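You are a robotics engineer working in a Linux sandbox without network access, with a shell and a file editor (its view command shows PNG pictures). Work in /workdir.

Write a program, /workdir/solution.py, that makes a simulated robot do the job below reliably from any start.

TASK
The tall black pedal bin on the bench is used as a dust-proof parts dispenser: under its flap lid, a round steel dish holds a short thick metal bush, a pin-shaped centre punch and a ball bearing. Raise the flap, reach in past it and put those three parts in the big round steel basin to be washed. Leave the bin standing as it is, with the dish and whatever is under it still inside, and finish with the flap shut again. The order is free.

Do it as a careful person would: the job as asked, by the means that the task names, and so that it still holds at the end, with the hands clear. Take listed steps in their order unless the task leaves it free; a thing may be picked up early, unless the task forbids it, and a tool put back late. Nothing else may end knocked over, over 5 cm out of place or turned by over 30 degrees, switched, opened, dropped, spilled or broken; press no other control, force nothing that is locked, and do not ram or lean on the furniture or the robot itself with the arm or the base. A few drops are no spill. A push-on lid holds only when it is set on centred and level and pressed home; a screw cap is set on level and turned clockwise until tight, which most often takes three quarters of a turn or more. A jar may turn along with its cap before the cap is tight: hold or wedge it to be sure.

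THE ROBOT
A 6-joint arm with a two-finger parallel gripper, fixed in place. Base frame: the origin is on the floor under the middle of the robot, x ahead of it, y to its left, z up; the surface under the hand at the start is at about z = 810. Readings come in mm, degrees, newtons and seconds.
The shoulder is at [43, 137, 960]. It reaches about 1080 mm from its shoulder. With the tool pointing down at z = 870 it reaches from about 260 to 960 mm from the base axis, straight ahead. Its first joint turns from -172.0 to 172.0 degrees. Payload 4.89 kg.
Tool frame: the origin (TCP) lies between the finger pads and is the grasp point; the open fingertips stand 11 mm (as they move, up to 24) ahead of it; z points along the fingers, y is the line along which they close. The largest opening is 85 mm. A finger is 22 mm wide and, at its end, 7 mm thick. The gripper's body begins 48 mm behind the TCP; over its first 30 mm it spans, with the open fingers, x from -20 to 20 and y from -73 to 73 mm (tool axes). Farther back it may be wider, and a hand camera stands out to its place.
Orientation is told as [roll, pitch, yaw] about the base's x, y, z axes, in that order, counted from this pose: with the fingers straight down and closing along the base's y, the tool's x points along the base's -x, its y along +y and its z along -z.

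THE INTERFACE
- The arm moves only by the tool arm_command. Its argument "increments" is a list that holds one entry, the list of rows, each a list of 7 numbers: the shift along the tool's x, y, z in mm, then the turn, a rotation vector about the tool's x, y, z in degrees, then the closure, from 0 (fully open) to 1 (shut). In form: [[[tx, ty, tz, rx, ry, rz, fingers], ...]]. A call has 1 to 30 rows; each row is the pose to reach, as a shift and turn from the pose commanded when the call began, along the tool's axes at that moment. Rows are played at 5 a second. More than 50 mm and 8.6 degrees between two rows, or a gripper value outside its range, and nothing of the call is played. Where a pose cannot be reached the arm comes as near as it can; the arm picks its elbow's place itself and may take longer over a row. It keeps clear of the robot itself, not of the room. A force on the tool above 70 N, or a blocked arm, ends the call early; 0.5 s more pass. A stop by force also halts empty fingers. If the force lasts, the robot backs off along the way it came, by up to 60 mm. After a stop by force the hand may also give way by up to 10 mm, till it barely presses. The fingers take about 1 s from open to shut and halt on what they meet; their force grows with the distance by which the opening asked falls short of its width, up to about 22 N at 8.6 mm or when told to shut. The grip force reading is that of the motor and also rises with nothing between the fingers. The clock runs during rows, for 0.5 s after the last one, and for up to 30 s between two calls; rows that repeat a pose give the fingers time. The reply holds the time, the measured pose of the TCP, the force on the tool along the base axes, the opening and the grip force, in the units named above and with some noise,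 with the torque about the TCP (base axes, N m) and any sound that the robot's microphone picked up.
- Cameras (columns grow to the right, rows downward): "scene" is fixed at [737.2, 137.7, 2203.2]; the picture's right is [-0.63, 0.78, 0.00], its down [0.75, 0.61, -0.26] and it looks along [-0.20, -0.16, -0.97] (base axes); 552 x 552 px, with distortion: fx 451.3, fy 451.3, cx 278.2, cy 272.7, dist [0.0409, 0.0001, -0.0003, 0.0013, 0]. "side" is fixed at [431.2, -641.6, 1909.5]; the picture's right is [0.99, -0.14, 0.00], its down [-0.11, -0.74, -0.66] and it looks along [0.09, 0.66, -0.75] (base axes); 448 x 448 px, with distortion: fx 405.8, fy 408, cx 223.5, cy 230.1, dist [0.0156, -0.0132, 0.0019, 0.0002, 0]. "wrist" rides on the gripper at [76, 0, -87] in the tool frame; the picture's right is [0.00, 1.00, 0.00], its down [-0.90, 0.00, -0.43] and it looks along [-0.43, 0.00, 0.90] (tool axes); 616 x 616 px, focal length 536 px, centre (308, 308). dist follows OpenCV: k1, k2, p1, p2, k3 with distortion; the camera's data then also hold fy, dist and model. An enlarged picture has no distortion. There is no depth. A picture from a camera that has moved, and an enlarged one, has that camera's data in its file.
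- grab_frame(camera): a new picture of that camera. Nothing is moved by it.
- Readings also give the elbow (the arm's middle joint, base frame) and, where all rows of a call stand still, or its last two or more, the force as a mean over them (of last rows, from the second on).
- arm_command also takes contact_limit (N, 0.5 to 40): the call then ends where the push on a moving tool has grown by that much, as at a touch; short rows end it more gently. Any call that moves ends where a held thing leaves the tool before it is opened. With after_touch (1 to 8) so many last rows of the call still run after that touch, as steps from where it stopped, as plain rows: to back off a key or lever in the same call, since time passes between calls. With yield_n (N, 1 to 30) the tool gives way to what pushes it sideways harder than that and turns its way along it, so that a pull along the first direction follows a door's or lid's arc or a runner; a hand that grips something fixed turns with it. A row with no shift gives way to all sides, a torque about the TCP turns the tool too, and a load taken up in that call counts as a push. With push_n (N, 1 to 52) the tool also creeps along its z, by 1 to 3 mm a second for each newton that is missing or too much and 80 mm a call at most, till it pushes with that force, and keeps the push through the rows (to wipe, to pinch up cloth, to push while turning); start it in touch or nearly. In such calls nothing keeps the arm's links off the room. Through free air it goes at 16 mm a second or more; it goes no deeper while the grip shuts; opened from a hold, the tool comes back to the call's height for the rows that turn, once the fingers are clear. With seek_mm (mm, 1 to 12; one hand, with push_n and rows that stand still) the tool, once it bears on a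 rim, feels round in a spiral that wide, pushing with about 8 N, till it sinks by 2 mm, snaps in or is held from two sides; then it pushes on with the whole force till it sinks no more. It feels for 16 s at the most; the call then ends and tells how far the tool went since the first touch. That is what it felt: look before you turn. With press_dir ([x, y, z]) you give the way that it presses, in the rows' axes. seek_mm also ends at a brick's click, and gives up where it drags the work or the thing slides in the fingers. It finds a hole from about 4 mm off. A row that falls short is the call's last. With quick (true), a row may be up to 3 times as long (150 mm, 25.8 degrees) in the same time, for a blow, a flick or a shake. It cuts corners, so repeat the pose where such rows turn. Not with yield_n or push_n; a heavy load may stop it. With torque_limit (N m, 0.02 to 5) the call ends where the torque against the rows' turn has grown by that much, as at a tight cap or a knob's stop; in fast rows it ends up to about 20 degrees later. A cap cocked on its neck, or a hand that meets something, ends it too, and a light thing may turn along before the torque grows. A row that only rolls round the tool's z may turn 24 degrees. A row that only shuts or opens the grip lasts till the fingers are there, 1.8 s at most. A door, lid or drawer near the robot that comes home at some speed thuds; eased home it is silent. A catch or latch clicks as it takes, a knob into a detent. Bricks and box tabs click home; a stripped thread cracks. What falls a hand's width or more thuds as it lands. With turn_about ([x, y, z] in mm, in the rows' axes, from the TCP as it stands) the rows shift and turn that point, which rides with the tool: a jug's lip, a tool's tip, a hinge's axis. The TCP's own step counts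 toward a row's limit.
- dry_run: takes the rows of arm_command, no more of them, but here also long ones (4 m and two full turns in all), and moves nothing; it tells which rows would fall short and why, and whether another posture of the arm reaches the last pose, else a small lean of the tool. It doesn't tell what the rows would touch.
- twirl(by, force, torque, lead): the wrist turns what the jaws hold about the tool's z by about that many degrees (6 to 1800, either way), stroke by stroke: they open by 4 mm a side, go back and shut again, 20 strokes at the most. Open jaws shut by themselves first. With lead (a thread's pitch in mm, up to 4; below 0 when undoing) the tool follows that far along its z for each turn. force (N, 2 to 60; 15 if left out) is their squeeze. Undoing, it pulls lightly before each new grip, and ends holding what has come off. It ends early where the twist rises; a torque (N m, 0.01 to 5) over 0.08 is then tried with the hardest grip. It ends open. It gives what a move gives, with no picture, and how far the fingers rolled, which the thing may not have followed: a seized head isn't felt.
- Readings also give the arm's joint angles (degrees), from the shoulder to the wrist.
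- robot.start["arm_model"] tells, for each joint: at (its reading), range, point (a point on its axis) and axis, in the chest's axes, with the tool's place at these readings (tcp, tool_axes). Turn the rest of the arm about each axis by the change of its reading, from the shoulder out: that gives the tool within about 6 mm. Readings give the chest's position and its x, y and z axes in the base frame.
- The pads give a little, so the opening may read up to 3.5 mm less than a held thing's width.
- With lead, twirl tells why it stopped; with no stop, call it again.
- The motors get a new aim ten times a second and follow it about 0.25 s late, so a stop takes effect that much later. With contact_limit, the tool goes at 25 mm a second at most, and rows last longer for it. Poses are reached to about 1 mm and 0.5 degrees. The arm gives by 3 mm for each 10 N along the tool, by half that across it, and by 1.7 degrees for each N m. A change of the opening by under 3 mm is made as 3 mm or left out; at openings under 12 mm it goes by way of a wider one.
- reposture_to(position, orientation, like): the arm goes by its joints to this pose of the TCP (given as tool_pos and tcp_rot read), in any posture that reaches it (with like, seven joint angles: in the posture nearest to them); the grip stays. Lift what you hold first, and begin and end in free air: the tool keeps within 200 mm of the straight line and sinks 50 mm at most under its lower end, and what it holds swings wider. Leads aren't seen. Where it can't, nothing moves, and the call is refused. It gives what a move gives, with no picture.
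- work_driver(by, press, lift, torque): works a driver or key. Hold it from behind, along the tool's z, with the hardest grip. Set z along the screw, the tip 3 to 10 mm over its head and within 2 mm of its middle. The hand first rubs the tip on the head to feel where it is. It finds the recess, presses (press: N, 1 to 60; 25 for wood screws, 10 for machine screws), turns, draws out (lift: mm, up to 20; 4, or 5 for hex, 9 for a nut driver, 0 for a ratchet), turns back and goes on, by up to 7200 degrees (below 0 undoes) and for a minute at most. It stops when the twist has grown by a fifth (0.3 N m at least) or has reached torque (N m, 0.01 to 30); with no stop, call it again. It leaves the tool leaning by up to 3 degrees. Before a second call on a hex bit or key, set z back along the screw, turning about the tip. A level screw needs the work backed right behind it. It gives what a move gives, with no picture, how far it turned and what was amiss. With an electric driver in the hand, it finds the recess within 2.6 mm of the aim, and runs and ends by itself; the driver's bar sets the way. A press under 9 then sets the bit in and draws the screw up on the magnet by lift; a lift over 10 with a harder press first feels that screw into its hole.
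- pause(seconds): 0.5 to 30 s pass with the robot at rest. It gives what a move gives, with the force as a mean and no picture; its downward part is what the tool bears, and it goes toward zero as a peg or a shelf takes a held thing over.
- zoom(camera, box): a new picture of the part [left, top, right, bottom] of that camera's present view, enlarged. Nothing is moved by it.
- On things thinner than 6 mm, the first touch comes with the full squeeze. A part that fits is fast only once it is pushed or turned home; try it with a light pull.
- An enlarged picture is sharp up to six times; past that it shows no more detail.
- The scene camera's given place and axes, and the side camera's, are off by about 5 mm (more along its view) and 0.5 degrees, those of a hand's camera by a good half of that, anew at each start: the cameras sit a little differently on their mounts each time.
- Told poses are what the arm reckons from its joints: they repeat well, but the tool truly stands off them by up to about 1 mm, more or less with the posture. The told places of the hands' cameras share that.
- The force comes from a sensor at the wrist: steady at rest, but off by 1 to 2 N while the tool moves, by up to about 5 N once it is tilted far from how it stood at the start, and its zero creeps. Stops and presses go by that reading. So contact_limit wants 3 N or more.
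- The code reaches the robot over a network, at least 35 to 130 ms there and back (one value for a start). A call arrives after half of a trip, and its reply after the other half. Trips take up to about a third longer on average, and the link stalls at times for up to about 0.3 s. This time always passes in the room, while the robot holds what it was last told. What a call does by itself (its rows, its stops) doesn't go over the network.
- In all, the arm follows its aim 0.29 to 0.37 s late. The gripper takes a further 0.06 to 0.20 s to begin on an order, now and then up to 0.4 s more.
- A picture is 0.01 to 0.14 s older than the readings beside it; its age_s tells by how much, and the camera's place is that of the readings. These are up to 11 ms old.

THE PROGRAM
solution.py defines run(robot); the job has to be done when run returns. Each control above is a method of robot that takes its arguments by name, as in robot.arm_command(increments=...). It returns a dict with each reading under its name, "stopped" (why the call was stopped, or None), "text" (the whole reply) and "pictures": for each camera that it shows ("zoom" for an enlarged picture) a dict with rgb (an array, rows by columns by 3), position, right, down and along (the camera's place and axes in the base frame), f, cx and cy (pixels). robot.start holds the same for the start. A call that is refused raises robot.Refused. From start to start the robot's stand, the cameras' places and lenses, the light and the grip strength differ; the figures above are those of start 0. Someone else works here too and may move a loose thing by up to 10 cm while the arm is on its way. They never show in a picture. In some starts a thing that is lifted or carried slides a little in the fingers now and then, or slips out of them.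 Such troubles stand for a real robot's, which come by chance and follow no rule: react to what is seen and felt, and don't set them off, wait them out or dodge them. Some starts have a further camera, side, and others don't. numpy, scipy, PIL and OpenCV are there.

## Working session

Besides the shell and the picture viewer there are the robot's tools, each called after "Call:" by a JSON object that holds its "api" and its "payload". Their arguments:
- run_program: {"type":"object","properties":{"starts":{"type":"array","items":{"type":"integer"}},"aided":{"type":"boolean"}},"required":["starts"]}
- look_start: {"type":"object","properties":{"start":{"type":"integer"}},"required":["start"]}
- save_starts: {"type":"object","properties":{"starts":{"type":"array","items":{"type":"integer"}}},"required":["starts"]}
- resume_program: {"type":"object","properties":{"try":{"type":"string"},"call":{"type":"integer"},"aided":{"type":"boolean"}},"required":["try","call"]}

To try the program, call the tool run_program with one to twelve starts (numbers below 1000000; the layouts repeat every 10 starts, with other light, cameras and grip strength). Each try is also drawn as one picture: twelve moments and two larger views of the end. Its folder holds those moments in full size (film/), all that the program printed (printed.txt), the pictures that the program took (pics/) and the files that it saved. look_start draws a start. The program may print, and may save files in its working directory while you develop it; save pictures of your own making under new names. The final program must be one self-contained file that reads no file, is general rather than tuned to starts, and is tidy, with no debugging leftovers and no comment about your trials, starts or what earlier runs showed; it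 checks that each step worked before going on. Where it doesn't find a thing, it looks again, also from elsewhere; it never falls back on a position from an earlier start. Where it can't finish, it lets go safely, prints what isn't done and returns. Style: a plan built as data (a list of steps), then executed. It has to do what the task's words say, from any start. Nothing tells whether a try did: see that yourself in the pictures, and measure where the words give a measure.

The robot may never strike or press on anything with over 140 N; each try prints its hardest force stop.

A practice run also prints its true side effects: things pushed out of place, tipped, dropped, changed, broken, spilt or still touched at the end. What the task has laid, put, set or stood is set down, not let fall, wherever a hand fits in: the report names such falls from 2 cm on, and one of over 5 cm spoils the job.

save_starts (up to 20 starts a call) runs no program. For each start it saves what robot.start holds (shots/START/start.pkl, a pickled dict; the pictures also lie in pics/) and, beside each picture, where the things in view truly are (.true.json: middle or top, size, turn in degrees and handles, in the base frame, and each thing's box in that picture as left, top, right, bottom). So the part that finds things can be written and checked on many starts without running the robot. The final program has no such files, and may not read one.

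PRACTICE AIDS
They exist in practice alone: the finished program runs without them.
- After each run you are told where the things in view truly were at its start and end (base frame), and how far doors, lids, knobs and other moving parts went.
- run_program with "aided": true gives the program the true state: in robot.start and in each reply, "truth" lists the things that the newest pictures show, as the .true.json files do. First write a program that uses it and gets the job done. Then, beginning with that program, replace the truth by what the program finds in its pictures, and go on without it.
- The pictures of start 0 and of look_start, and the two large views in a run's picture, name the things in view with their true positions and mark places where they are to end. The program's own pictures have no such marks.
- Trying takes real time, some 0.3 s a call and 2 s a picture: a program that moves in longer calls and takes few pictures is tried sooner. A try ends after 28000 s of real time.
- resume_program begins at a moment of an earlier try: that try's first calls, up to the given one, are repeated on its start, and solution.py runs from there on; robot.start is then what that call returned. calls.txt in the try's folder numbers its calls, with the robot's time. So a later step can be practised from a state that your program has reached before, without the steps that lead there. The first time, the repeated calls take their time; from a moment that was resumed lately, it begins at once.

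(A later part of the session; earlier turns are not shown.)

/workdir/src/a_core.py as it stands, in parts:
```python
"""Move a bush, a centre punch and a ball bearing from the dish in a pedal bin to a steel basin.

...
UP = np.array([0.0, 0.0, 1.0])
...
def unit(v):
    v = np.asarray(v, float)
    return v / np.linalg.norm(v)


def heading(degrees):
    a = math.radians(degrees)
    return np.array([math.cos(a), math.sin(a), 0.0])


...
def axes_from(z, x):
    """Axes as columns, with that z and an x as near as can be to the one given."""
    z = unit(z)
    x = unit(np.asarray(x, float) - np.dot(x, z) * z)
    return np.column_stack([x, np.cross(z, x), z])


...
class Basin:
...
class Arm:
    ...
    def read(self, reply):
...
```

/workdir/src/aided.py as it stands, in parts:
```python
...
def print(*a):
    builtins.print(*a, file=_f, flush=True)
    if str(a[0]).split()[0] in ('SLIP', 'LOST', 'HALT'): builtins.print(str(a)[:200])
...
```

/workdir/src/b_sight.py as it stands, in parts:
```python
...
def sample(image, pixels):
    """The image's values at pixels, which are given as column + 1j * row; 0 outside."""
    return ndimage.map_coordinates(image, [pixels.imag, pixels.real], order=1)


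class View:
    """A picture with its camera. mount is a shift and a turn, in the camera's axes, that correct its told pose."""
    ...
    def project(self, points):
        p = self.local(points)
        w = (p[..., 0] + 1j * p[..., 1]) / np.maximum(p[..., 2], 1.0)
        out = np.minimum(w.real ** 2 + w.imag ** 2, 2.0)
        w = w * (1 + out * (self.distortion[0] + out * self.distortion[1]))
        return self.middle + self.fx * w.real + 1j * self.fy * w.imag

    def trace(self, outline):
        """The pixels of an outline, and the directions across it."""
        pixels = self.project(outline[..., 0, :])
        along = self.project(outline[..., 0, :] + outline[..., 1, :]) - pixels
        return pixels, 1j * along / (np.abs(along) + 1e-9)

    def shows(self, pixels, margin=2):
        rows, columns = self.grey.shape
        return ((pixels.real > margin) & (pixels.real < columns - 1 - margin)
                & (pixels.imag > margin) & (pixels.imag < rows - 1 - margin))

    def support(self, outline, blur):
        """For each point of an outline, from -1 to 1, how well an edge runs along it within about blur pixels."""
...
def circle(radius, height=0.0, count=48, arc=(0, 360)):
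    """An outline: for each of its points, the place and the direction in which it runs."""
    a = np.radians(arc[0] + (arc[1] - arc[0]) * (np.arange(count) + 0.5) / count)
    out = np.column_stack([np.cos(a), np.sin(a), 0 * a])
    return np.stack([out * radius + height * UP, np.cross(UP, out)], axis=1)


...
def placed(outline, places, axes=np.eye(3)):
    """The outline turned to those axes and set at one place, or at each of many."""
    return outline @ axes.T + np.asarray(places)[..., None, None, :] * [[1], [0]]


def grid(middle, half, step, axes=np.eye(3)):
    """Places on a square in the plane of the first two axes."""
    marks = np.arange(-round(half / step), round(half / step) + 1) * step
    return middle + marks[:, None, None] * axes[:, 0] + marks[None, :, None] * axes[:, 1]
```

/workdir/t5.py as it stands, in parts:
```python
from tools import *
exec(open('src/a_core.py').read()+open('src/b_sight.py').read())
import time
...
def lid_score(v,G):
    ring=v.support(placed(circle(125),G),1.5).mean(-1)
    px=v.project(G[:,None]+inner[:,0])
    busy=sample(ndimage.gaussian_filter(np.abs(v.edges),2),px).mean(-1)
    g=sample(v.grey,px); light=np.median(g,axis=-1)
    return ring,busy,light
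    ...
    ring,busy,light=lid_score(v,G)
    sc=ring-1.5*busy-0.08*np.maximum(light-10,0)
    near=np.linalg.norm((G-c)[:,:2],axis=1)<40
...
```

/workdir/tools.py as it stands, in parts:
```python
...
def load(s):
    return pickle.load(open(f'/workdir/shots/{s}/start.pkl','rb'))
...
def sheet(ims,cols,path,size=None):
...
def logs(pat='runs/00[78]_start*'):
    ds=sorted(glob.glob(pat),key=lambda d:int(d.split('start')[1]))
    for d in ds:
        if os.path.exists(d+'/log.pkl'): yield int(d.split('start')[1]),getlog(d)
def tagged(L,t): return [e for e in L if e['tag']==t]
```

```bash
cd /workdir && python3 - <<'EOF'
import re
s=open('t5.py').read()
s=s.replace("busy=sample(ndimage.gaussian_filter(np.abs(v.edges),2),px).mean(-1)","busy=np.where(v.shows(px),sample(ndimage.gaussian_filter(np.abs(v.edges)**3,2),px),0.15).mean(-1)")
s=s.replace("sc=ring-1.5*busy","sc=ring-4*busy")
open('t5.py','w').write(s)
EOF
python3 t5.py
```

```text
(0, 'scene') grain 0.063 true 0.37 (0.53 0.04 8.6) [0. 9.] false 0.21 (0.22 0.00 9.7) [-186.  693.] 
(0, 'side') grain 0.064 true 0.43 (0.52 0.02 7.8) [6. 3.] false 0.25 (0.72 0.12 7.9) [240. 339.] 
(1, 'scene') grain 0.073 true 0.05 (0.26 0.05 7.8) [11. 15.] false 0.16 (0.19 0.01 7.9) [-187.  273.] <<<
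(1, 'side') grain 0.062 true 0.20 (0.47 0.07 7.9) [-7.  3.] false 0.24 (0.25 0.00 6.2) [-565.  657.] <<<
(2, 'scene') grain 0.069 true 0.46 (0.63 0.04 8.9) [ 2. -1.] false 0.14 (0.20 0.02 7.2) [122. 335.] 
(2, 'side') grain 0.068 true 0.44 (0.52 0.02 8.0) [8. 5.] false 0.31 (0.73 0.11 7.9) [284. 347.] 
(3, 'scene') grain 0.065 true 0.46 (0.64 0.04 8.8) [ 6. -9.] false 0.12 (0.19 0.02 7.1) [120. 345.] 
(3, 'side') grain 0.074 true 0.43 (0.52 0.02 8.4) [0. 3.] false 0.20 (0.27 0.02 6.8) [-30. 315.] 
(4, 'scene') grain 0.067 true 0.26 (0.56 0.08 8.8) [11. 15.] false 0.16 (0.24 0.02 7.9) [-151.  375.] 
(4, 'side') grain 0.067 true 0.36 (0.57 0.05 8.8) [-7.  3.] false 0.19 (0.68 0.12 9.3) [ -1. 489.] 
(5, 'scene') grain 0.056 true 0.35 (0.56 0.05 8.2) [-4. -1.] false 0.14 (0.16 0.00 10.1) [-268.   77.] 
(5, 'side') grain 0.081 true 0.45 (0.56 0.03 8.9) [-4. -1.] false 0.31 (0.70 0.10 8.8) [278. 341.] 
(6, 'scene') grain 0.071 true 0.30 (0.46 0.04 8.9) [ 6. -9.] false 0.17 (0.18 0.00 10.0) [-192.  729.] 
(6, 'side') grain 0.052 true 0.28 (0.37 0.02 8.0) [0. 9.] false 0.24 (0.67 0.11 8.2) [138. 333.] <<<
(7, 'scene') grain 0.047 true 0.09 (0.38 0.07 6.7) [-1. -3.] false 0.18 (0.22 0.01 6.2) [-289.  261.] <<<
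(7, 'side') grain 0.067 true 0.42 (0.58 0.04 8.5) [-1. -3.] false 0.20 (0.30 0.02 10.4) [-337.  255.] 
(8, 'scene') grain 0.074 true 0.32 (0.48 0.04 9.4) [-4. -1.] false 0.19 (0.22 0.01 7.3) [ 56. 287.] 
(8, 'side') grain 0.067 true 0.59 (0.68 0.02 8.2) [-4. -1.] false 0.19 (0.67 0.12 8.5) [260. 287.] 
(9, 'scene') grain 0.077 true 0.09 (0.39 0.07 8.0) [-1.  3.] false 0.14 (0.21 0.02 8.2) [-169.  321.] <<<
(9, 'side') grain 0.061 true 0.21 (0.48 0.07 7.8) [-1. -9.] false 0.30 (0.30 0.00 6.3) [-565.  639.] <<<
(10, 'scene') grain 0.082 true 0.29 (0.42 0.03 8.8) [-6. -9.] false 0.17 (0.20 0.01 7.0) [ 54. 267.] 
(10, 'side') grain 0.061 true 0.51 (0.59 0.02 7.8) [ 6. -3.] false 0.25 (0.67 0.11 7.7) [228. 345.] 
(11, 'scene') grain 0.080 true 0.00 (0.30 0.07 8.6) [-7.  3.] false 0.15 (0.17 0.01 7.9) [-193.  285.] <<<
(11, 'side') grain 0.067 true 0.17 (0.42 0.06 8.0) [-1.  3.] false 0.26 (0.26 0.00 6.6) [-559.  645.] <<<
(12, 'scene') grain 0.069 true 0.25 (0.33 0.02 8.7) [8. 5.] false 0.16 (0.19 0.01 7.2) [ 26. 269.] 
(12, 'side') grain 0.086 true 0.45 (0.61 0.04 9.5) [-16.  -7.] false 0.27 (0.74 0.12 7.9) [410. 437.] 
(13, 'scene') grain 0.069 true 0.29 (0.44 0.04 8.7) [ 6. -3.] false 0.23 (0.24 0.00 9.7) [-192.  747.] 
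(13, 'side') grain 0.048 true 0.54 (0.64 0.02 8.1) [0. 3.] false 0.18 (0.50 0.08 9.1) [-408.  813.] 
(14, 'scene') grain 0.061 true 0.16 (0.38 0.05 7.4) [  5. -15.] false 0.23 (0.27 0.01 7.4) [-397.  333.] <<<
(14, 'side') grain 0.064 true 0.20 (0.35 0.04 8.6) [-1.  9.] false 0.21 (0.70 0.12 9.0) [-25. 471.] <<<
(15, 'scene') grain 0.053 true 0.48 (0.66 0.05 7.9) [8. 5.] false 0.12 (0.24 0.03 7.6) [ 314. -163.] 
(15, 'side') grain 0.064 true 0.52 (0.74 0.05 9.6) [-10.   5.] false 0.23 (0.31 0.02 5.5) [152. -97.] 
(16, 'scene') grain 0.067 true 0.50 (0.67 0.04 9.4) [ 6. -9.] false 0.16 (0.22 0.01 10.3) [-690.  -21.] 
(16, 'side') grain 0.067 true 0.32 (0.45 0.03 8.4) [6. 3.] false 0.27 (0.32 0.01 7.3) [-78. 351.] 
(17, 'scene') grain 0.082 true 0.08 (0.36 0.07 8.5) [ 5. -9.] false 0.16 (0.22 0.02 7.6) [-283.  393.] <<<
(17, 'side') grain 0.072 true 0.21 (0.43 0.05 8.3) [-1. -9.] false 0.26 (0.28 0.00 10.0) [-541.  303.] <<<
(18, 'scene') grain 0.065 true 0.40 (0.55 0.04 8.4) [-4.  5.] false 0.15 (0.17 0.00 9.2) [-322.  779.] 
(18, 'side') grain 0.042 true 0.54 (0.66 0.03 8.1) [-4. -1.] false 0.18 (0.28 0.02 6.7) [-184.  275.] 
(19, 'scene') grain 0.066 true 0.06 (0.25 0.05 6.9) [-1. 39.] false 0.19 (0.21 0.00 9.7) [-583.  321.] <<<
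(19, 'side') grain 0.084 true 0.31 (0.57 0.06 9.3) [-1.  3.] false 0.23 (0.31 0.02 7.3) [-967. -405.] 
(0, 'survey2') grain 0.058 true 0.35 (0.54 0.05 8.6) [0. 9.] false 0.24 (0.26 0.00 10.0) [-168.  567.] 
(1, 'survey2') grain 0.064 true 0.34 (0.52 0.05 9.4) [-1.  3.] false 0.18 (0.26 0.02 7.4) [-145.  249.] 
(2, 'survey2') grain 0.065 true 0.47 (0.65 0.04 9.0) [ 2. -1.] false 0.19 (0.25 0.02 7.2) [122. 305.] 
(3, 'survey2') grain 0.062 true 0.48 (0.66 0.04 8.9) [ 6. -9.] false 0.13 (0.13 0.00 9.8) [-138.  801.] 
(4, 'survey2') grain 0.063 true 0.45 (0.69 0.06 9.5) [11. 15.] false 0.15 (0.24 0.01 10.5) [-559. -375.] 
(5, 'survey2') grain 0.051 true 0.35 (0.57 0.05 8.0) [-4. -1.] false 0.15 (0.25 0.02 7.4) [-34. 479.] 
(6, 'survey2') grain 0.066 true 0.29 (0.47 0.04 8.9) [ 6. -9.] false 0.13 (0.15 0.00 9.8) [-186.  741.] 
(7, 'survey2') grain 0.042 true 0.50 (0.73 0.06 7.3) [-1. -3.] false 0.14 (0.22 0.02 6.2) [-391.  369.] 
(8, 'survey2') grain 0.069 true 0.32 (0.49 0.04 9.3) [-4. -1.] false 0.25 (0.28 0.01 7.5) [ 56. 287.] 
(9, 'survey2') grain 0.070 true 0.35 (0.54 0.05 9.4) [-1.  3.] false 0.18 (0.24 0.01 7.4) [-127.  261.] 
(10, 'survey2') grain 0.077 true 0.31 (0.45 0.04 8.8) [-6. -9.] false 0.14 (0.20 0.01 7.0) [ 54. 267.] 
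(11, 'survey2') grain 0.072 true 0.30 (0.48 0.05 9.5) [-13.  -3.] false 0.10 (0.18 0.02 7.7) [65. 21.] 
(12, 'survey2') grain 0.065 true 0.25 (0.42 0.04 8.8) [-10.   5.] false 0.23 (0.25 0.01 7.3) [ 26. 305.] <<<
(13, 'survey2') grain 0.064 true 0.29 (0.46 0.04 8.7) [ 6. -3.] false 0.15 (0.16 0.00 9.7) [-192.  759.] 
(14, 'survey2') grain 0.053 true 0.38 (0.56 0.04 7.9) [  5. -21.] false 0.23 (0.34 0.03 7.6) [ 35. -27.] 
(15, 'survey2') grain 0.050 true 0.51 (0.70 0.05 7.9) [8. 5.] false 0.13 (0.19 0.00 10.7) [-442.   59.] 
(16, 'survey2') grain 0.065 true 0.52 (0.70 0.04 9.4) [ 6. -9.] false 0.20 (0.24 0.01 9.6) [-96. 879.] 
(17, 'survey2') grain 0.074 true 0.37 (0.54 0.04 9.0) [ 5. -9.] false 0.16 (0.21 0.01 10.0) [-457.  315.] 
```

```bash
cd /workdir && cat > t6.py <<'EOF'
from tools import *
exec(open('src/a_core.py').read()+open('src/b_sight.py').read())
ims=[]
for s,L in logs('runs/007_start[012]'):
    e=tagged(L,'basin1')[0]
    bs=e['truth']['steel basin']; n = unit(UP - heading(bs['yaw'] + 90) * math.tan(math.radians(10)))
    b=Basin(np.array(bs['centre']) - 51 * n, n)
    print(b)
    for tag in ('basin1','basin2'):
      v=View(tagged(L,tag)[0]['pic'])
      R=np.arange(40,230,0.5);H=np.arange(-20,125,1.0)
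      S=np.array([[v.support(placed(circle(r,h,72),b.floor,b.axes),1.0).mean() for r in R] for h in H])
      ims.append(cv2.resize((np.clip(S,0,1)*255).astype(np.uint8)[::-1],None,fx=2,fy=4,interpolation=cv2.INTER_NEAREST))
      mx=(ndimage.maximum_filter(S,(15,5))==S)&(S>0.4)
      print(tag,[(R[j],H[i],round(S[i,j],2)) for i,j in sorted(zip(*np.nonzero(mx)),key=lambda t:t[1])].__repr__().replace('np.float64',''))
sheet(ims,2,'v.png')
EOF
python3 t6.py
```

```text
Basin(floor=array([841.85605706, 262.        , 853.7748046 ]), normal=array([-0.17364818,  0.        ,  0.98480775]))
basin1 [((59.0), (11.0), (0.41)), ((60.5), (26.0), (0.41)), ((62.0), (1.0), (0.41)), ((66.0), (-11.0), (0.45)), ((67.0), (9.0), (0.47)), ((67.0), (61.0), (0.4)), ((69.0), (58.0), (0.42)), ((70.0), (2.0), (0.45)), ((71.0), (54.0), (0.44)), ((74.0), (-11.0), (0.45)), ((76.5), (-20.0), (0.51)), ((77.0), (41.0), (0.42)), ((98.5), (-10.0), (0.65)), ((99.0), (19.0), (0.5)), ((101.5), (14.0), (0.48)), ((102.0), (-20.0), (0.67)), ((105.0), (-20.0), (0.49)), ((173.5), (104.0), (0.41)), ((176.5), (78.0), (0.51)), ((178.5), (97.0), (0.43)), ((181.5), (65.0), (0.55)), ((185.0), (87.0), (0.42)), ((189.5), (62.0), (0.42)), ((191.0), (51.0), (0.46))]
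basin2 [((61.5), (2.0), (0.43)), ((64.0), (16.0), (0.41)), ((66.5), (-9.0), (0.41)), ((69.5), (3.0), (0.45)), ((75.0), (-11.0), (0.47)), ((78.0), (-17.0), (0.43)), ((96.5), (-3.0), (0.42)), ((101.5), (-14.0), (0.56)), ((104.0), (-18.0), (0.56))]
Basin(floor=array([375.262178 , 674.262178 , 853.7748046]), normal=array([-0.1227878 , -0.1227878 ,  0.98480775]))
basin1 [((58.5), (41.0), (0.42)), ((60.5), (18.0), (0.42)), ((61.0), (33.0), (0.44)), ((67.5), (-15.0), (0.44)), ((67.5), (71.0), (0.42)), ((67.5), (107.0), (0.41)), ((68.5), (5.0), (0.49)), ((69.5), (72.0), (0.42)), ((73.0), (-14.0), (0.44)), ((92.0), (41.0), (0.45)), ((95.5), (4.0), (0.52)), ((95.5), (32.0), (0.44)), ((97.5), (-3.0), (0.5)), ((100.5), (-16.0), (0.5)), ((165.5), (114.0), (0.43)), ((170.0), (83.0), (0.4)), ((173.5), (99.0), (0.43)), ((178.5), (70.0), (0.41)), ((179.0), (84.0), (0.41)), ((183.0), (72.0), (0.45)), ((188.5), (50.0), (0.47))]
basin2 [((60.5), (21.0), (0.44)), ((95.0), (2.0), (0.4))]
Basin(floor=array([791.85605706, 212.        , 853.7748046 ]), normal=array([-0.17364818,  0.        ,  0.98480775]))
basin1 [((52.5), (61.0), (0.42)), ((55.0), (-11.0), (0.4)), ((56.0), (1.0), (0.44)), ((56.5), (14.0), (0.49)), ((57.0), (22.0), (0.5)), ((58.5), (42.0), (0.54)), ((59.0), (5.0), (0.5)), ((63.0), (5.0), (0.48)), ((63.5), (-12.0), (0.47)), ((63.5), (24.0), (0.52)), ((66.5), (-9.0), (0.48)), ((67.0), (79.0), (0.4)), ((72.0), (-13.0), (0.55)), ((72.0), (-1.0), (0.54)), ((74.0), (-19.0), (0.53)), ((74.5), (-9.0), (0.54)), ((75.5), (63.0), (0.46)), ((78.0), (-20.0), (0.55)), ((88.0), (21.0), (0.4)), ((92.5), (0.0), (0.45)), ((96.0), (-1.0), (0.66)), ((97.0), (83.0), (0.4)), ((98.0), (28.0), (0.51)), ((99.0), (-10.0), (0.74)), ((102.0), (19.0), (0.5)), ((103.0), (-20.0), (0.74)), ((113.0), (-11.0), (0.48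)), ((129.5), (6.0), (0.61)), ((130.5), (-9.0), (0.44)), ((136.0), (-11.0), (0.43)), ((166.5), (116.0), (0.42)), ((172.0), (107.0), (0.44)), ((172.5), (85.0), (0.59)), ((175.0), (71.0), (0.69)), ((179.0), (74.0), (0.75)), ((183.0), (56.0), (0.61)), ((184.5), (88.0), (0.65)), ((192.5), (51.0), (0.48)), ((194.0), (48.0), (0.47)), ((197.0), (33.0), (0.46)), ((217.0), (89.0), (0.47))]
basin2 [((58.0), (28.0), (0.43)), ((60.0), (8.0), (0.44)), ((62.0), (19.0), (0.46)), ((63.5), (16.0), (0.46)), ((66.0), (-5.0), (0.46)), ((67.0), (5.0), (0.43)), ((68.5), (7.0), (0.44)), ((70.0), (-14.0), (0.4)), ((70.5), (3.0), (0.45)), ((74.5), (-6.0), (0.5)), ((76.5), (-10.0), (0.48)), ((95.5), (1.0), (0.51)), ((98.5), (-5.0), (0.65)), ((102.5), (-16.0), (0.56)), ((128.0), (11.0), (0.45)), ((131.5), (6.0), (0.41))]
```

View /workdir/v.png

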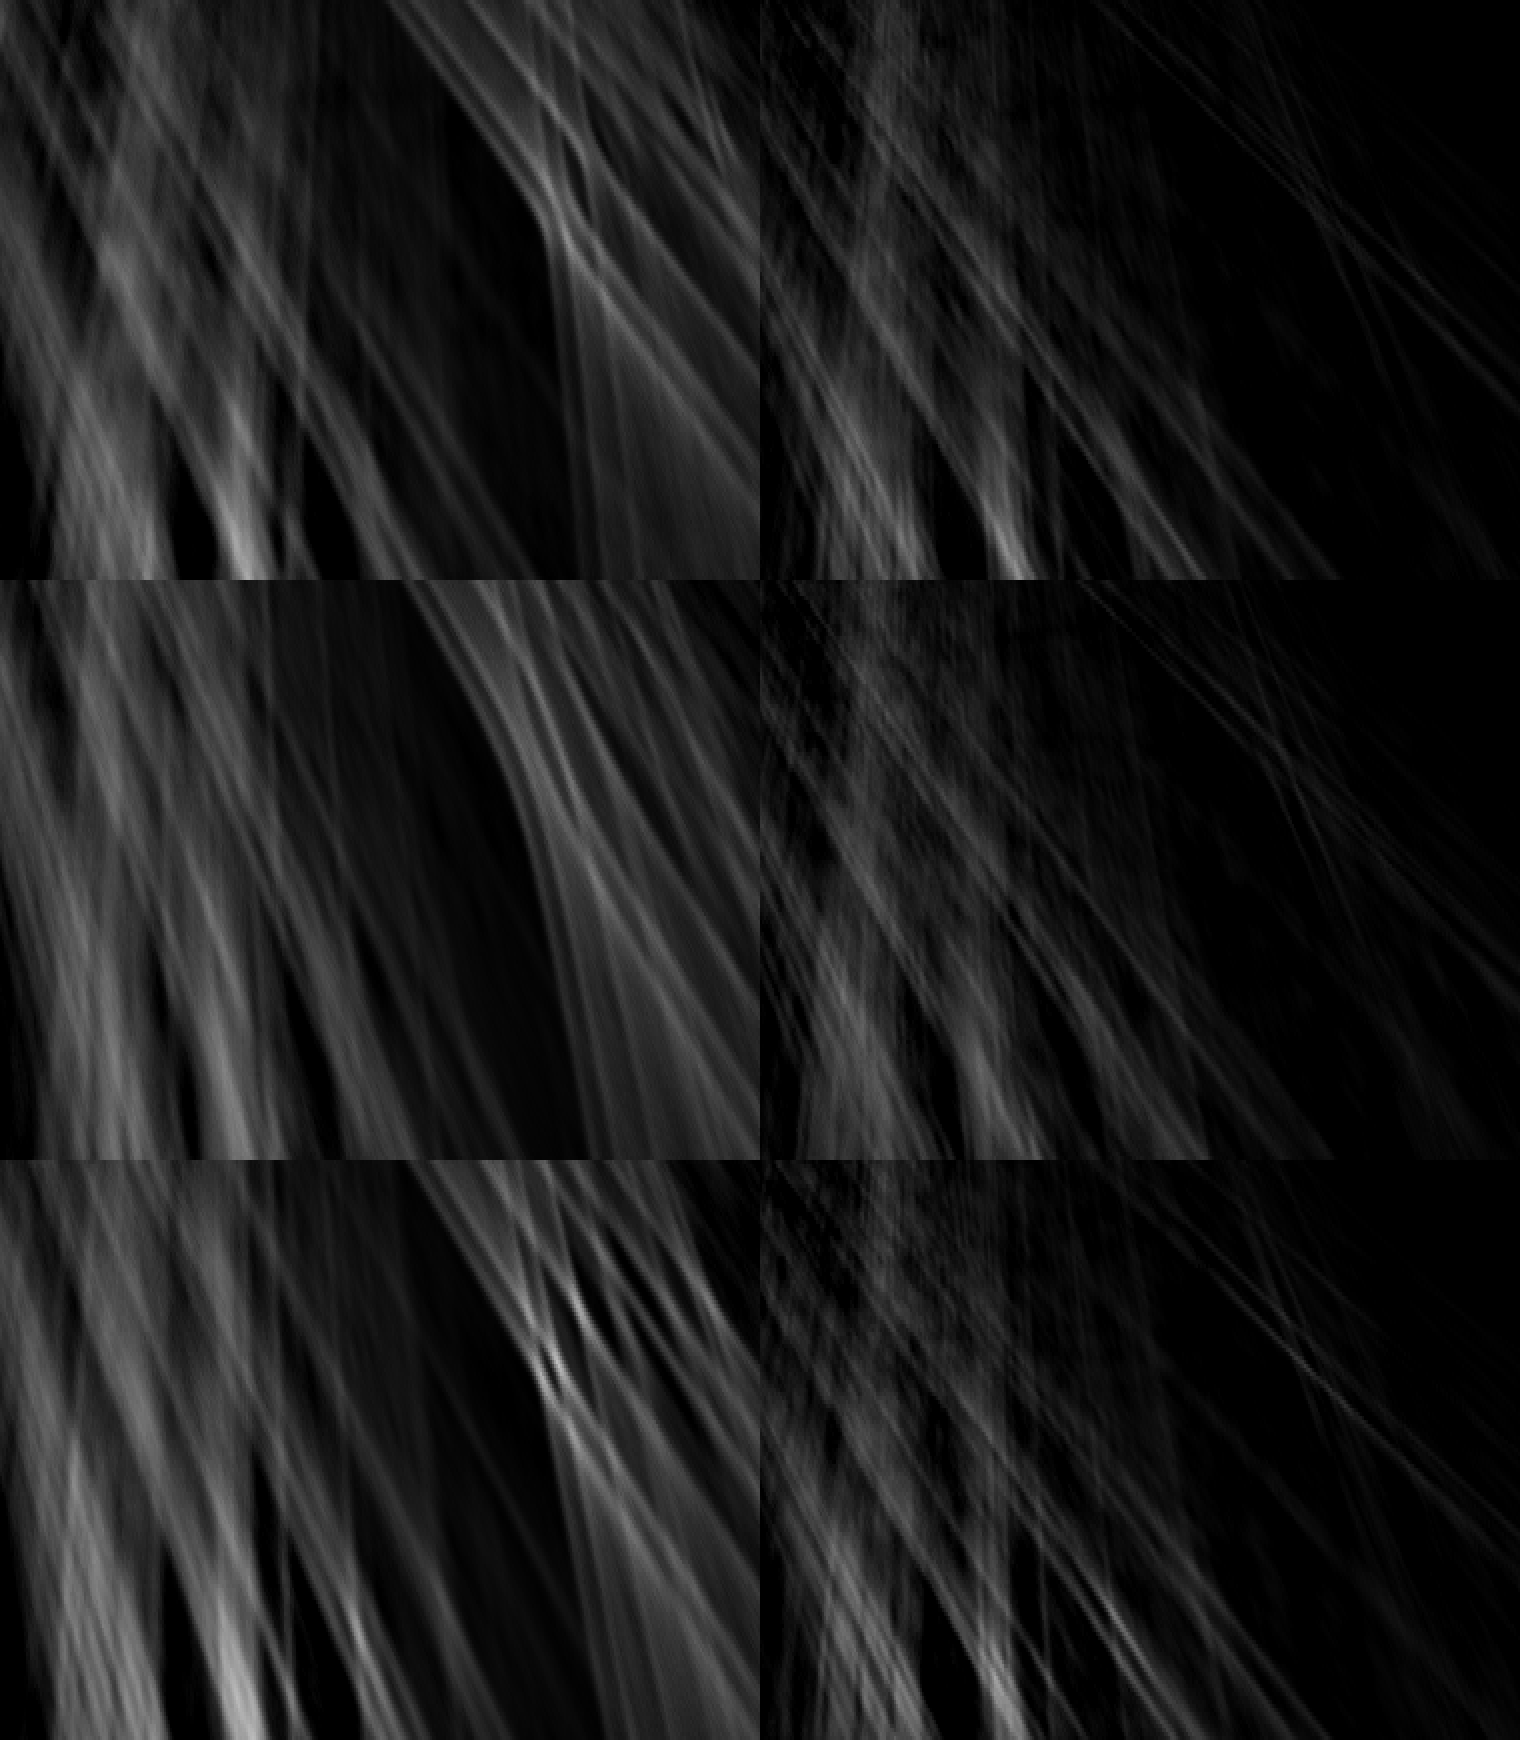

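```bash
cd /workdir && cat >> src/b_sight.py <<'EOF'


def fit(sightings, guess, spread, reaches):
    """The values near guess at which sightings(values), a list of (view, outline, sign), lies on the edges.

    sign is 1 for an edge that is darker on the outside of a circle, -1 for one that is brighter, 0 for either.
    Also returns the share of the outlines in sight that found an edge.
    """
    values = guess = np.array(guess, float)
    for reach in reaches:
        steps = np.arange(-reach, reach + 0.1, 0.25)
        matches = []
        for view, outline, sign in sightings(values):
            pixels, across = view.trace(outline)
            rays = pixels[:, None] + across[:, None] * steps
            slope = sample(view.grey, rays - across[:, None] / 2) - sample(view.grey, rays + across[:, None] / 2)
            slope = slope * sign if sign else np.abs(slope)
            best = np.argmax(slope * (1 - 0.5 * (steps / reach) ** 2), axis=1)
            size = np.maximum(slope[np.arange(len(best)), best], 0)
            seen = view.shows(pixels, reach + 2)
            matches.append((pixels + across * steps[best], across, seen * size / np.hypot(size, 5 * view.grain), seen))

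        def misses(x):
            return np.concatenate([((view.project(outline[:, 0]) - edge) * across.conj()).real
                                   for (view, outline, _), (edge, across, _, _) in zip(sightings(x), matches)])

        weight = np.concatenate([m[2] for m in matches])
        for _ in range(3):
            trust = weight / np.hypot(1, misses(values) / (0.3 * reach))
            values = least_squares(lambda x: np.r_[trust * misses(x), 2 * (x - guess) / spread], values, max_nfev=4).x
    found = (weight > 0.5) & (np.abs(misses(values)) < 1.2)
    return values, found.sum() / max(1, sum(m[3].sum() for m in matches))
EOF
cat > t7.py <<'EOF'
from tools import *
exec(open('src/a_core.py').read()+open('src/b_sight.py').read())
import time
np.set_printoptions(precision=2,suppress=True,linewidth=200)
M={}
for s,L in logs():
    if s==8: continue
    mount=np.zeros(6)
    T=tagged(L,'dish0')[0]['truth']
    lid=tagged(L,'lid0')[0]['truth']['pedal bin lid']; c=np.array(lid['centre']); c[2]=1163
    d=np.array(T['steel parts dish']['centre']); d[2]=1075
    lv=[View(tagged(L,t)[0]['pic'],mount) for t in ('lid0','lid1')]
    dv=[View(tagged(L,t)[0]['pic'],mount) for t in ('dish0','dish1','dish2')]
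    t0=time.time()
    # free per-view fits
    def one(v,c,r,sg):
        G=grid(c,12,1).reshape(-1,3); G=np.concatenate([G+UP*h for h in range(-12,13,2)])
        k=np.argmax(v.support(placed(circle(r),G),1.5).mean(-1))
        return fit(lambda x:[(v,placed(circle(r,0,90),x),sg)],G[k],30,(4,2))
    res=[one(v,c,125,0) for v in lv]+[one(v,d,75,1) for v in dv]
    print(s,' | '.join(str(x-t)+' %.2f'%q for (x,q),t in zip(res,[c,c,d,d,d])))
    def S(x):
        mount[:]=x[:6]
        return [(v,placed(circle(125,0,90),x[6:9]),0) for v in lv]+[(v,placed(circle(75,0,90),x[9:12]),1) for v in dv]
    x,q=fit(S,np.r_[np.zeros(6),c,d],np.r_[2,2,4,.3,.3,.3,[30]*6],(12,8,4,2,2))
    print('     joint',x[:6],x[6:9]-c,x[9:]-d,round(q,2),round(time.time()-t0,1))
EOF
python3 t7.py
```

```text
0 [0.59 0.19 5.24] 0.90 | [ 0.22 -4.29  5.09] 0.86 | [-0.87  1.69  2.15] 1.00 | [2.75 0.83 2.3 ] 1.00 | [-2.42 -1.63  2.26] 0.91
     joint [ 1.39  1.36  2.28 -0.1  -0.03 -0.02] [ 0.44 -2.1   2.94] [ 0.36 -0.87  1.09] 0.93 0.7
1 [-2.34 -1.54 -2.5 ] 0.86 | [ 4.98 -0.8  -2.64] 0.87 | [ 0.3  -4.73 -3.46] 1.00 | [-5.49 -0.44 -9.1 ] 0.83 | [ 5.29 -2.03 -3.16] 0.91
     joint [ 3.46 -0.69 -4.58 -0.07  0.05 -0.01] [ 1.28 -1.13  2.  ] [ 1.17 -0.3   0.82] 0.93 0.6
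2 [ 0.96 -1.42  0.97] 0.88 | [-1.84 -1.28  0.76] 0.94 | [ 0.96 -1.16 -1.8 ] 1.00 | [-2.8  -0.52 -6.04] 0.76 | [ 0.47  0.88 -1.72] 0.93
     joint [-1.7   0.04 -2.88 -0.12  0.08  0.02] [-0.43 -1.36  3.78] [-0.41 -0.33  1.27] 0.94 0.6
3 [-1.11  3.32  3.03] 0.92 | [ 0.21 -4.25  3.13] 0.92 | [-2.52  2.84 -0.32] 1.00 | [-1.07  5.1  -4.55] 0.74 | [-2.9  -1.38 -0.5 ] 0.97
     joint [ 1.89  1.54 -0.14 -0.21  0.12 -0.07] [-0.46 -0.48  3.22] [-0.24  0.83  1.1 ] 0.95 0.6
4 [ 1.11 -0.03  3.6 ] 0.79 | [-0.68 -3.67  3.81] 0.83 | [-0.89  0.79  1.17] 0.99 | [1.96 0.   1.67] 1.00 | [-2.05 -1.11  1.71] 0.92
     joint [-0.24  1.59  0.75 -0.03 -0.14 -0.05] [ 0.21 -1.86  2.91] [-0.05 -0.96  1.61] 0.9 0.6
5 [-2.79  0.33 -0.49] 0.91 | [ 2.23 -2.55 -0.23] 0.87 | [-2.33 -1.81 -1.44] 0.96 | [-2.29  2.18 -1.36] 0.99 | [ 0.97 -2.25 -1.41] 0.94
     joint [ 0.49 -0.73 -2.85 -0.04  0.36  0.03] [-0.27 -1.1   2.47] [-0.22  0.16  0.99] 0.94 0.6
6 [ 3.4  -1.23 10.79] 0.94 | [-2.22 -0.39 10.44] 0.92 | [2.82 4.28 7.33] 1.00 | [ 5.17 -1.44  7.69] 1.00 | [-3.    3.27  7.53] 0.96
     joint [-1.43  1.2   6.97  0.01 -0.19 -0.  ] [ 0.59 -0.83  3.69] [0.61 0.23 1.69] 0.96 0.6
7 [ 4.55 -0.39  1.87] 0.88 | [-2.97 -2.55  1.81] 0.87 | [2.18 2.68 0.42] 1.00 | [ 4.02 -1.5   0.91] 0.99 | [-2.12  1.51  0.54] 0.94
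     joint [-2.02  1.34  0.32  0.06 -0.27  0.  ] [ 0.79 -1.5   1.51] [ 0.64 -0.51  0.7 ] 0.93 0.6
9 [ 0.25 -1.77  1.81] 0.91 | [-0.32 -1.72  2.24] 0.90 | [ 0.09 -1.05  0.62] 0.99 | [-0.57 -1.47  0.67] 0.99 | [ 0.04 -0.06  0.41] 0.91
     joint [ 0.01 -0.43 -1.23 -0.07 -0.05 -0.  ] [-0.03 -1.75  3.24] [-0.46 -0.77  1.71] 0.93 0.5
10 [ 0.6  -0.04  1.36] 0.86 | [-1.81 -3.56  1.22] 0.90 | [-0.7  -0.03 -1.23] 0.99 | [-0.   -0.57 -1.23] 0.99 | [-1.35 -0.49 -1.33] 0.93
     joint [ 0.08  0.8  -1.99 -0.21 -0.02 -0.02] [-0.61 -1.78  3.28] [-0.72 -0.64  1.55] 0.93 0.6
11 [ 1.21 -3.76  9.52] 0.92 | [-0.31  0.35  9.49] 0.96 | [0.42 1.   7.12] 1.00 | [1.94 0.04 7.96] 1.00 | [-1.24 -0.32  7.03] 0.96
     joint [-1.89 -1.37  6.44  0.11  0.17 -0.01] [ 0.43 -1.73  3.02] [ 0.3  -0.54  0.62] 0.96 0.6
12 [-0.43  0.15  7.79] 0.89 | [ 1.45 -2.1   7.72] 0.88 | [-0.3   2.14  5.49] 0.99 | [2.43 1.26 5.52] 1.00 | [-1.53 -0.73  5.46] 0.94
     joint [-0.12  0.76  3.92  0.08  0.24  0.01] [ 0.49 -0.98  3.79] [ 0.6  -0.04  2.05] 0.94 0.6
13 [-2.41 -4.58  5.13] 0.87 | [0.77 0.42 4.98] 0.92 | [-0.93 -3.07  4.14] 0.99 | [-2.76 -1.54  4.27] 1.00 | [ 1.26 -1.18  3.59] 0.93
     joint [-0.36 -2.09  0.9   0.14  0.05 -0.03] [-0.82 -2.09  4.15] [-0.98 -1.07  1.91] 0.94 0.6
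14 [ 0.56 -1.94 -1.33] 0.90 | [ 0.51  1.86 -1.15] 0.93 | [ 2.94 -1.97 -1.92] 1.00 | [-1.55 -2.08 -1.83] 1.00 | [ 3.46  2.93 -1.87] 1.00
     joint [ 0.37 -1.55 -4.55  0.06 -0.06 -0.02] [ 0.53 -0.07  3.33] [0.46 0.77 1.44] 0.96 0.6
15 [ 0.3  -0.8  11.99] 0.90 | [ 0.63 -1.24 12.  ] 0.90 | [0.02 4.07 9.15] 0.99 | [4.06 1.02 9.47] 0.99 | [-3.5   0.4   9.09] 0.97
     joint [ 0.31  0.98  8.11  0.14 -0.    0.  ] [ 0.43 -1.05  3.89] [0.29 0.1  1.89] 0.95 0.6
16 [-4.01  0.8   8.3 ] 0.93 | [ 1.8  -3.99  8.67] 0.91 | [-4.45  1.85  5.66] 0.99 | [-1.39  4.92  0.75] 0.77 | [-3.84 -3.3   5.44] 0.92
     joint [ 2.3   0.33  4.32 -0.02  0.23 -0.  ] [-1.12 -1.61  4.19] [-1.09 -0.32  1.89] 0.95 0.6
17 [ 1.05 -1.65 -0.49] 0.91 | [-1.29 -1.36 -0.52] 0.84 | [ 1.72 -1.07 -1.95] 0.99 | [-0.4  -2.57 -1.86] 1.00 | [ 0.6   1.44 -2.17] 0.92
     joint [-0.73 -0.15 -3.71  0.   -0.07  0.03] [-0.13 -1.49  3.2 ] [-0.29 -0.55  1.33] 0.93 0.6
```

```bash
cd /workdir && cat > t8.py <<'EOF'
from tools import *
exec(open('src/a_core.py').read()+open('src/b_sight.py').read())
np.set_printoptions(precision=2,suppress=True,linewidth=200)
M={}
R=np.arange(40,230,0.5);H=np.arange(-20,125,1.0);tot=0;N=0
for s,L in logs():
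    if s==8: continue
    mount=np.zeros(6)
    T=tagged(L,'dish0')[0]['truth']
    lid=tagged(L,'lid0')[0]['truth']['pedal bin lid']; c=np.array(lid['centre']); c[2]=1166
    d=np.array(T['steel parts dish']['centre']); d[2]=1076
    lv=[View(tagged(L,t)[0]['pic'],mount) for t in ('lid0','lid1')]
    dv=[View(tagged(L,t)[0]['pic'],mount) for t in ('dish0','dish1','dish2')]
    def S(x):
        mount[:]=x[:6]
        return [(v,placed(circle(125,0,90),x[6:9]),0) for v in lv]+[(v,placed(circle(75,0,90),x[9:12]),1) for v in dv]
    x,q=fit(S,np.r_[np.zeros(6),c,d],np.r_[2,2,4,.3,.3,.3,[30]*6],(12,8,4,2,2)); S(x)
    M[s]=x
    e=tagged(L,'basin1')[0]
    bs=e['truth']['steel basin']; n = unit(UP - heading(bs['yaw'] + 90) * math.tan(math.radians(10)))
    b=Basin(np.array(bs['centre']) - 51 * n, n)
    out=np.array([[circle(r,h,48) for r in R] for h in H]) if N==0 else out
    v=View(e['pic'],mount)
    tot=tot+v.support(placed(out,b.floor,b.axes),1.0).mean(-1);N+=1
pickle.dump(M,open('mounts.pkl','wb'))
S=tot/N
mx=(ndimage.maximum_filter(S,(15,5))==S)&(S>0.35)
print([(R[j],H[i],round(S[i,j],2)) for i,j in sorted(zip(*np.nonzero(mx)),key=lambda t:t[1])].__repr__().replace('np.float64',''))
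sheet([cv2.resize((np.clip(S*1.3,0,1)*255).astype(np.uint8)[::-1],None,fx=4,fy=4,interpolation=cv2.INTER_NEAREST)],1,'v.png')
EOF
python3 t8.py
```

```text
[((56.5), (20.0), (0.42)), ((58.0), (39.0), (0.42)), ((63.5), (-4.0), (0.41)), ((64.5), (20.0), (0.44)), ((72.5), (71.0), (0.35)), ((73.0), (-9.0), (0.49)), ((73.5), (2.0), (0.47)), ((76.0), (-7.0), (0.49)), ((96.0), (38.0), (0.41)), ((101.0), (-8.0), (0.65)), ((111.0), (-1.0), (0.38)), ((128.0), (15.0), (0.46)), ((129.5), (-1.0), (0.36)), ((170.5), (93.0), (0.46)), ((174.0), (76.0), (0.59)), ((177.5), (81.0), (0.62)), ((181.0), (64.0), (0.47)), ((182.5), (95.0), (0.58)), ((187.0), (54.0), (0.35)), ((213.0), (99.0), (0.36)), ((215.0), (96.0), (0.36))]
```

View /workdir/v.png

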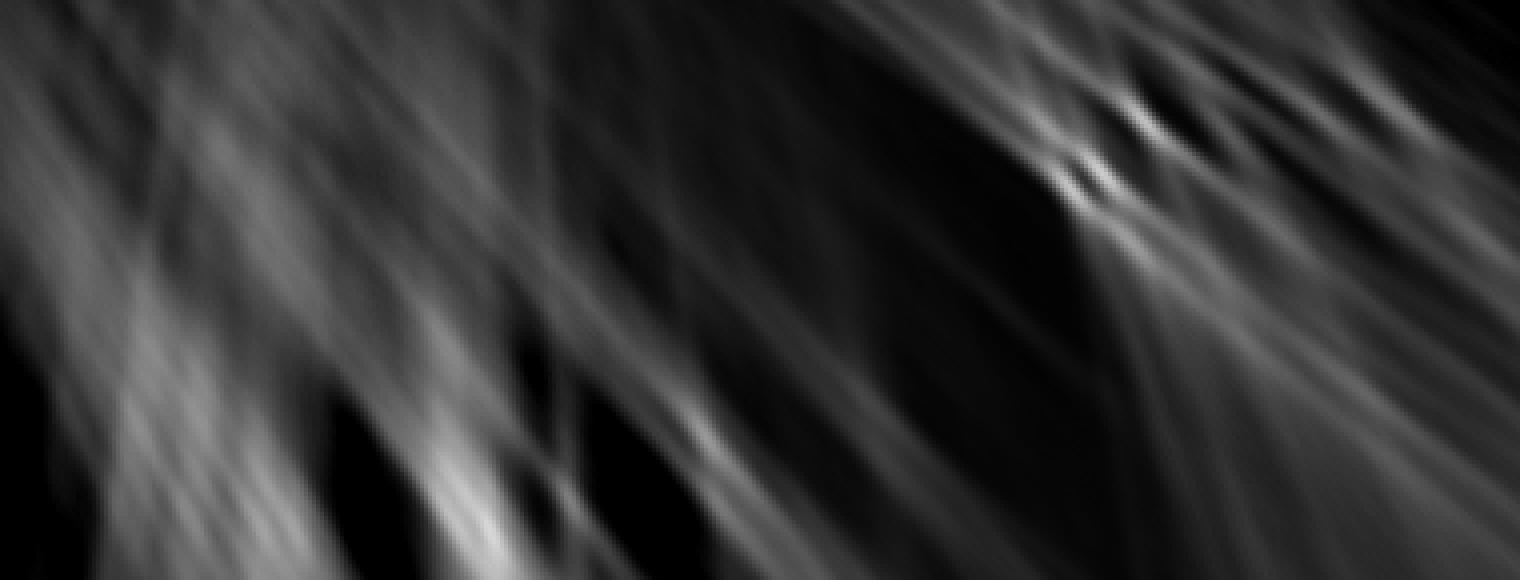

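```bash
cd /workdir && cat > t9.py <<'EOF'
from tools import *
exec(open('src/a_core.py').read()+open('src/b_sight.py').read())
np.set_printoptions(precision=2,suppress=True,linewidth=200)
M=pickle.load(open('mounts.pkl','rb'))
D=[]
for s,L in logs():
    if s==8: continue
    e=tagged(L,'basin1')[0]
    bs=e['truth']['steel basin']; n = unit(UP - heading(bs['yaw'] + 90) * math.tan(math.radians(10)))
    b=Basin(np.array(bs['centre']) - 51 * n, n)
    D.append((s,b,View(e['pic'],M[s][:6]),View(tagged(L,'basin2')[0]['pic'],M[s][:6]),heading(bs['yaw'] + 90)))
    for v in D[-1][2:4]: v.rgb=None;v.edges=None
rings=[(214,97,1),(182.5,95,-1),(174,76,-1),(177.5,81,1),(98,0,-1),(100,0,1)]
def S(x):
    o=[]
    for s,b,v1,v2,h in D[:12]:
        A=axes_from(b.normal,h); A2=axes_from(A@[x[3]/100,x[4]/100,1],h)
        for v in (v1,v2):
            for k,(r,hh,sg) in enumerate(rings):
                if v is v2 and r>150: continue
                o.append((v,placed(circle(x[5+2*k],x[6+2*k],48),b.floor+A@x[:3],A2),sg))
    return o
g=np.r_[np.zeros(5),np.array(rings)[:,:2].ravel()]
x,q=fit(S,g,np.r_[5,5,.01,3,3,[10]*12],(5,3,2,2))
print(x[:5],x[5:].reshape(-1,2),q)
ims=[]
for k in range(3):
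    s,b,v1,v2,h=D[k]
    im=(np.clip((v1.grey**2-8)/255,0,1)**.7*255).astype(np.uint8); im=cv2.resize(np.dstack([im]*3),None,fx=1.5,fy=1.5)
    for v,o,sg in S(x):
        if v is v1:
            for p in v.project(o[:,0]): cv2.circle(im,(int(round((p.real+.5)*1.5-.5)),int(round((p.imag+.5)*1.5-.5))),1,(255,0,0) if sg>0 else (0,255,0),-1)
    ims.append(im)
sheet(ims[:2],2,'v.png')
EOF
python3 t9.py
```

```text
[-0.93 -1.14  0.    0.49  0.35] [[211.56 102.65]
 [180.79  98.79]
 [171.54  82.31]
 [175.43  86.31]
 [ 96.63  -0.84]
 [ 98.45   1.41]] 0.719053934571176
```

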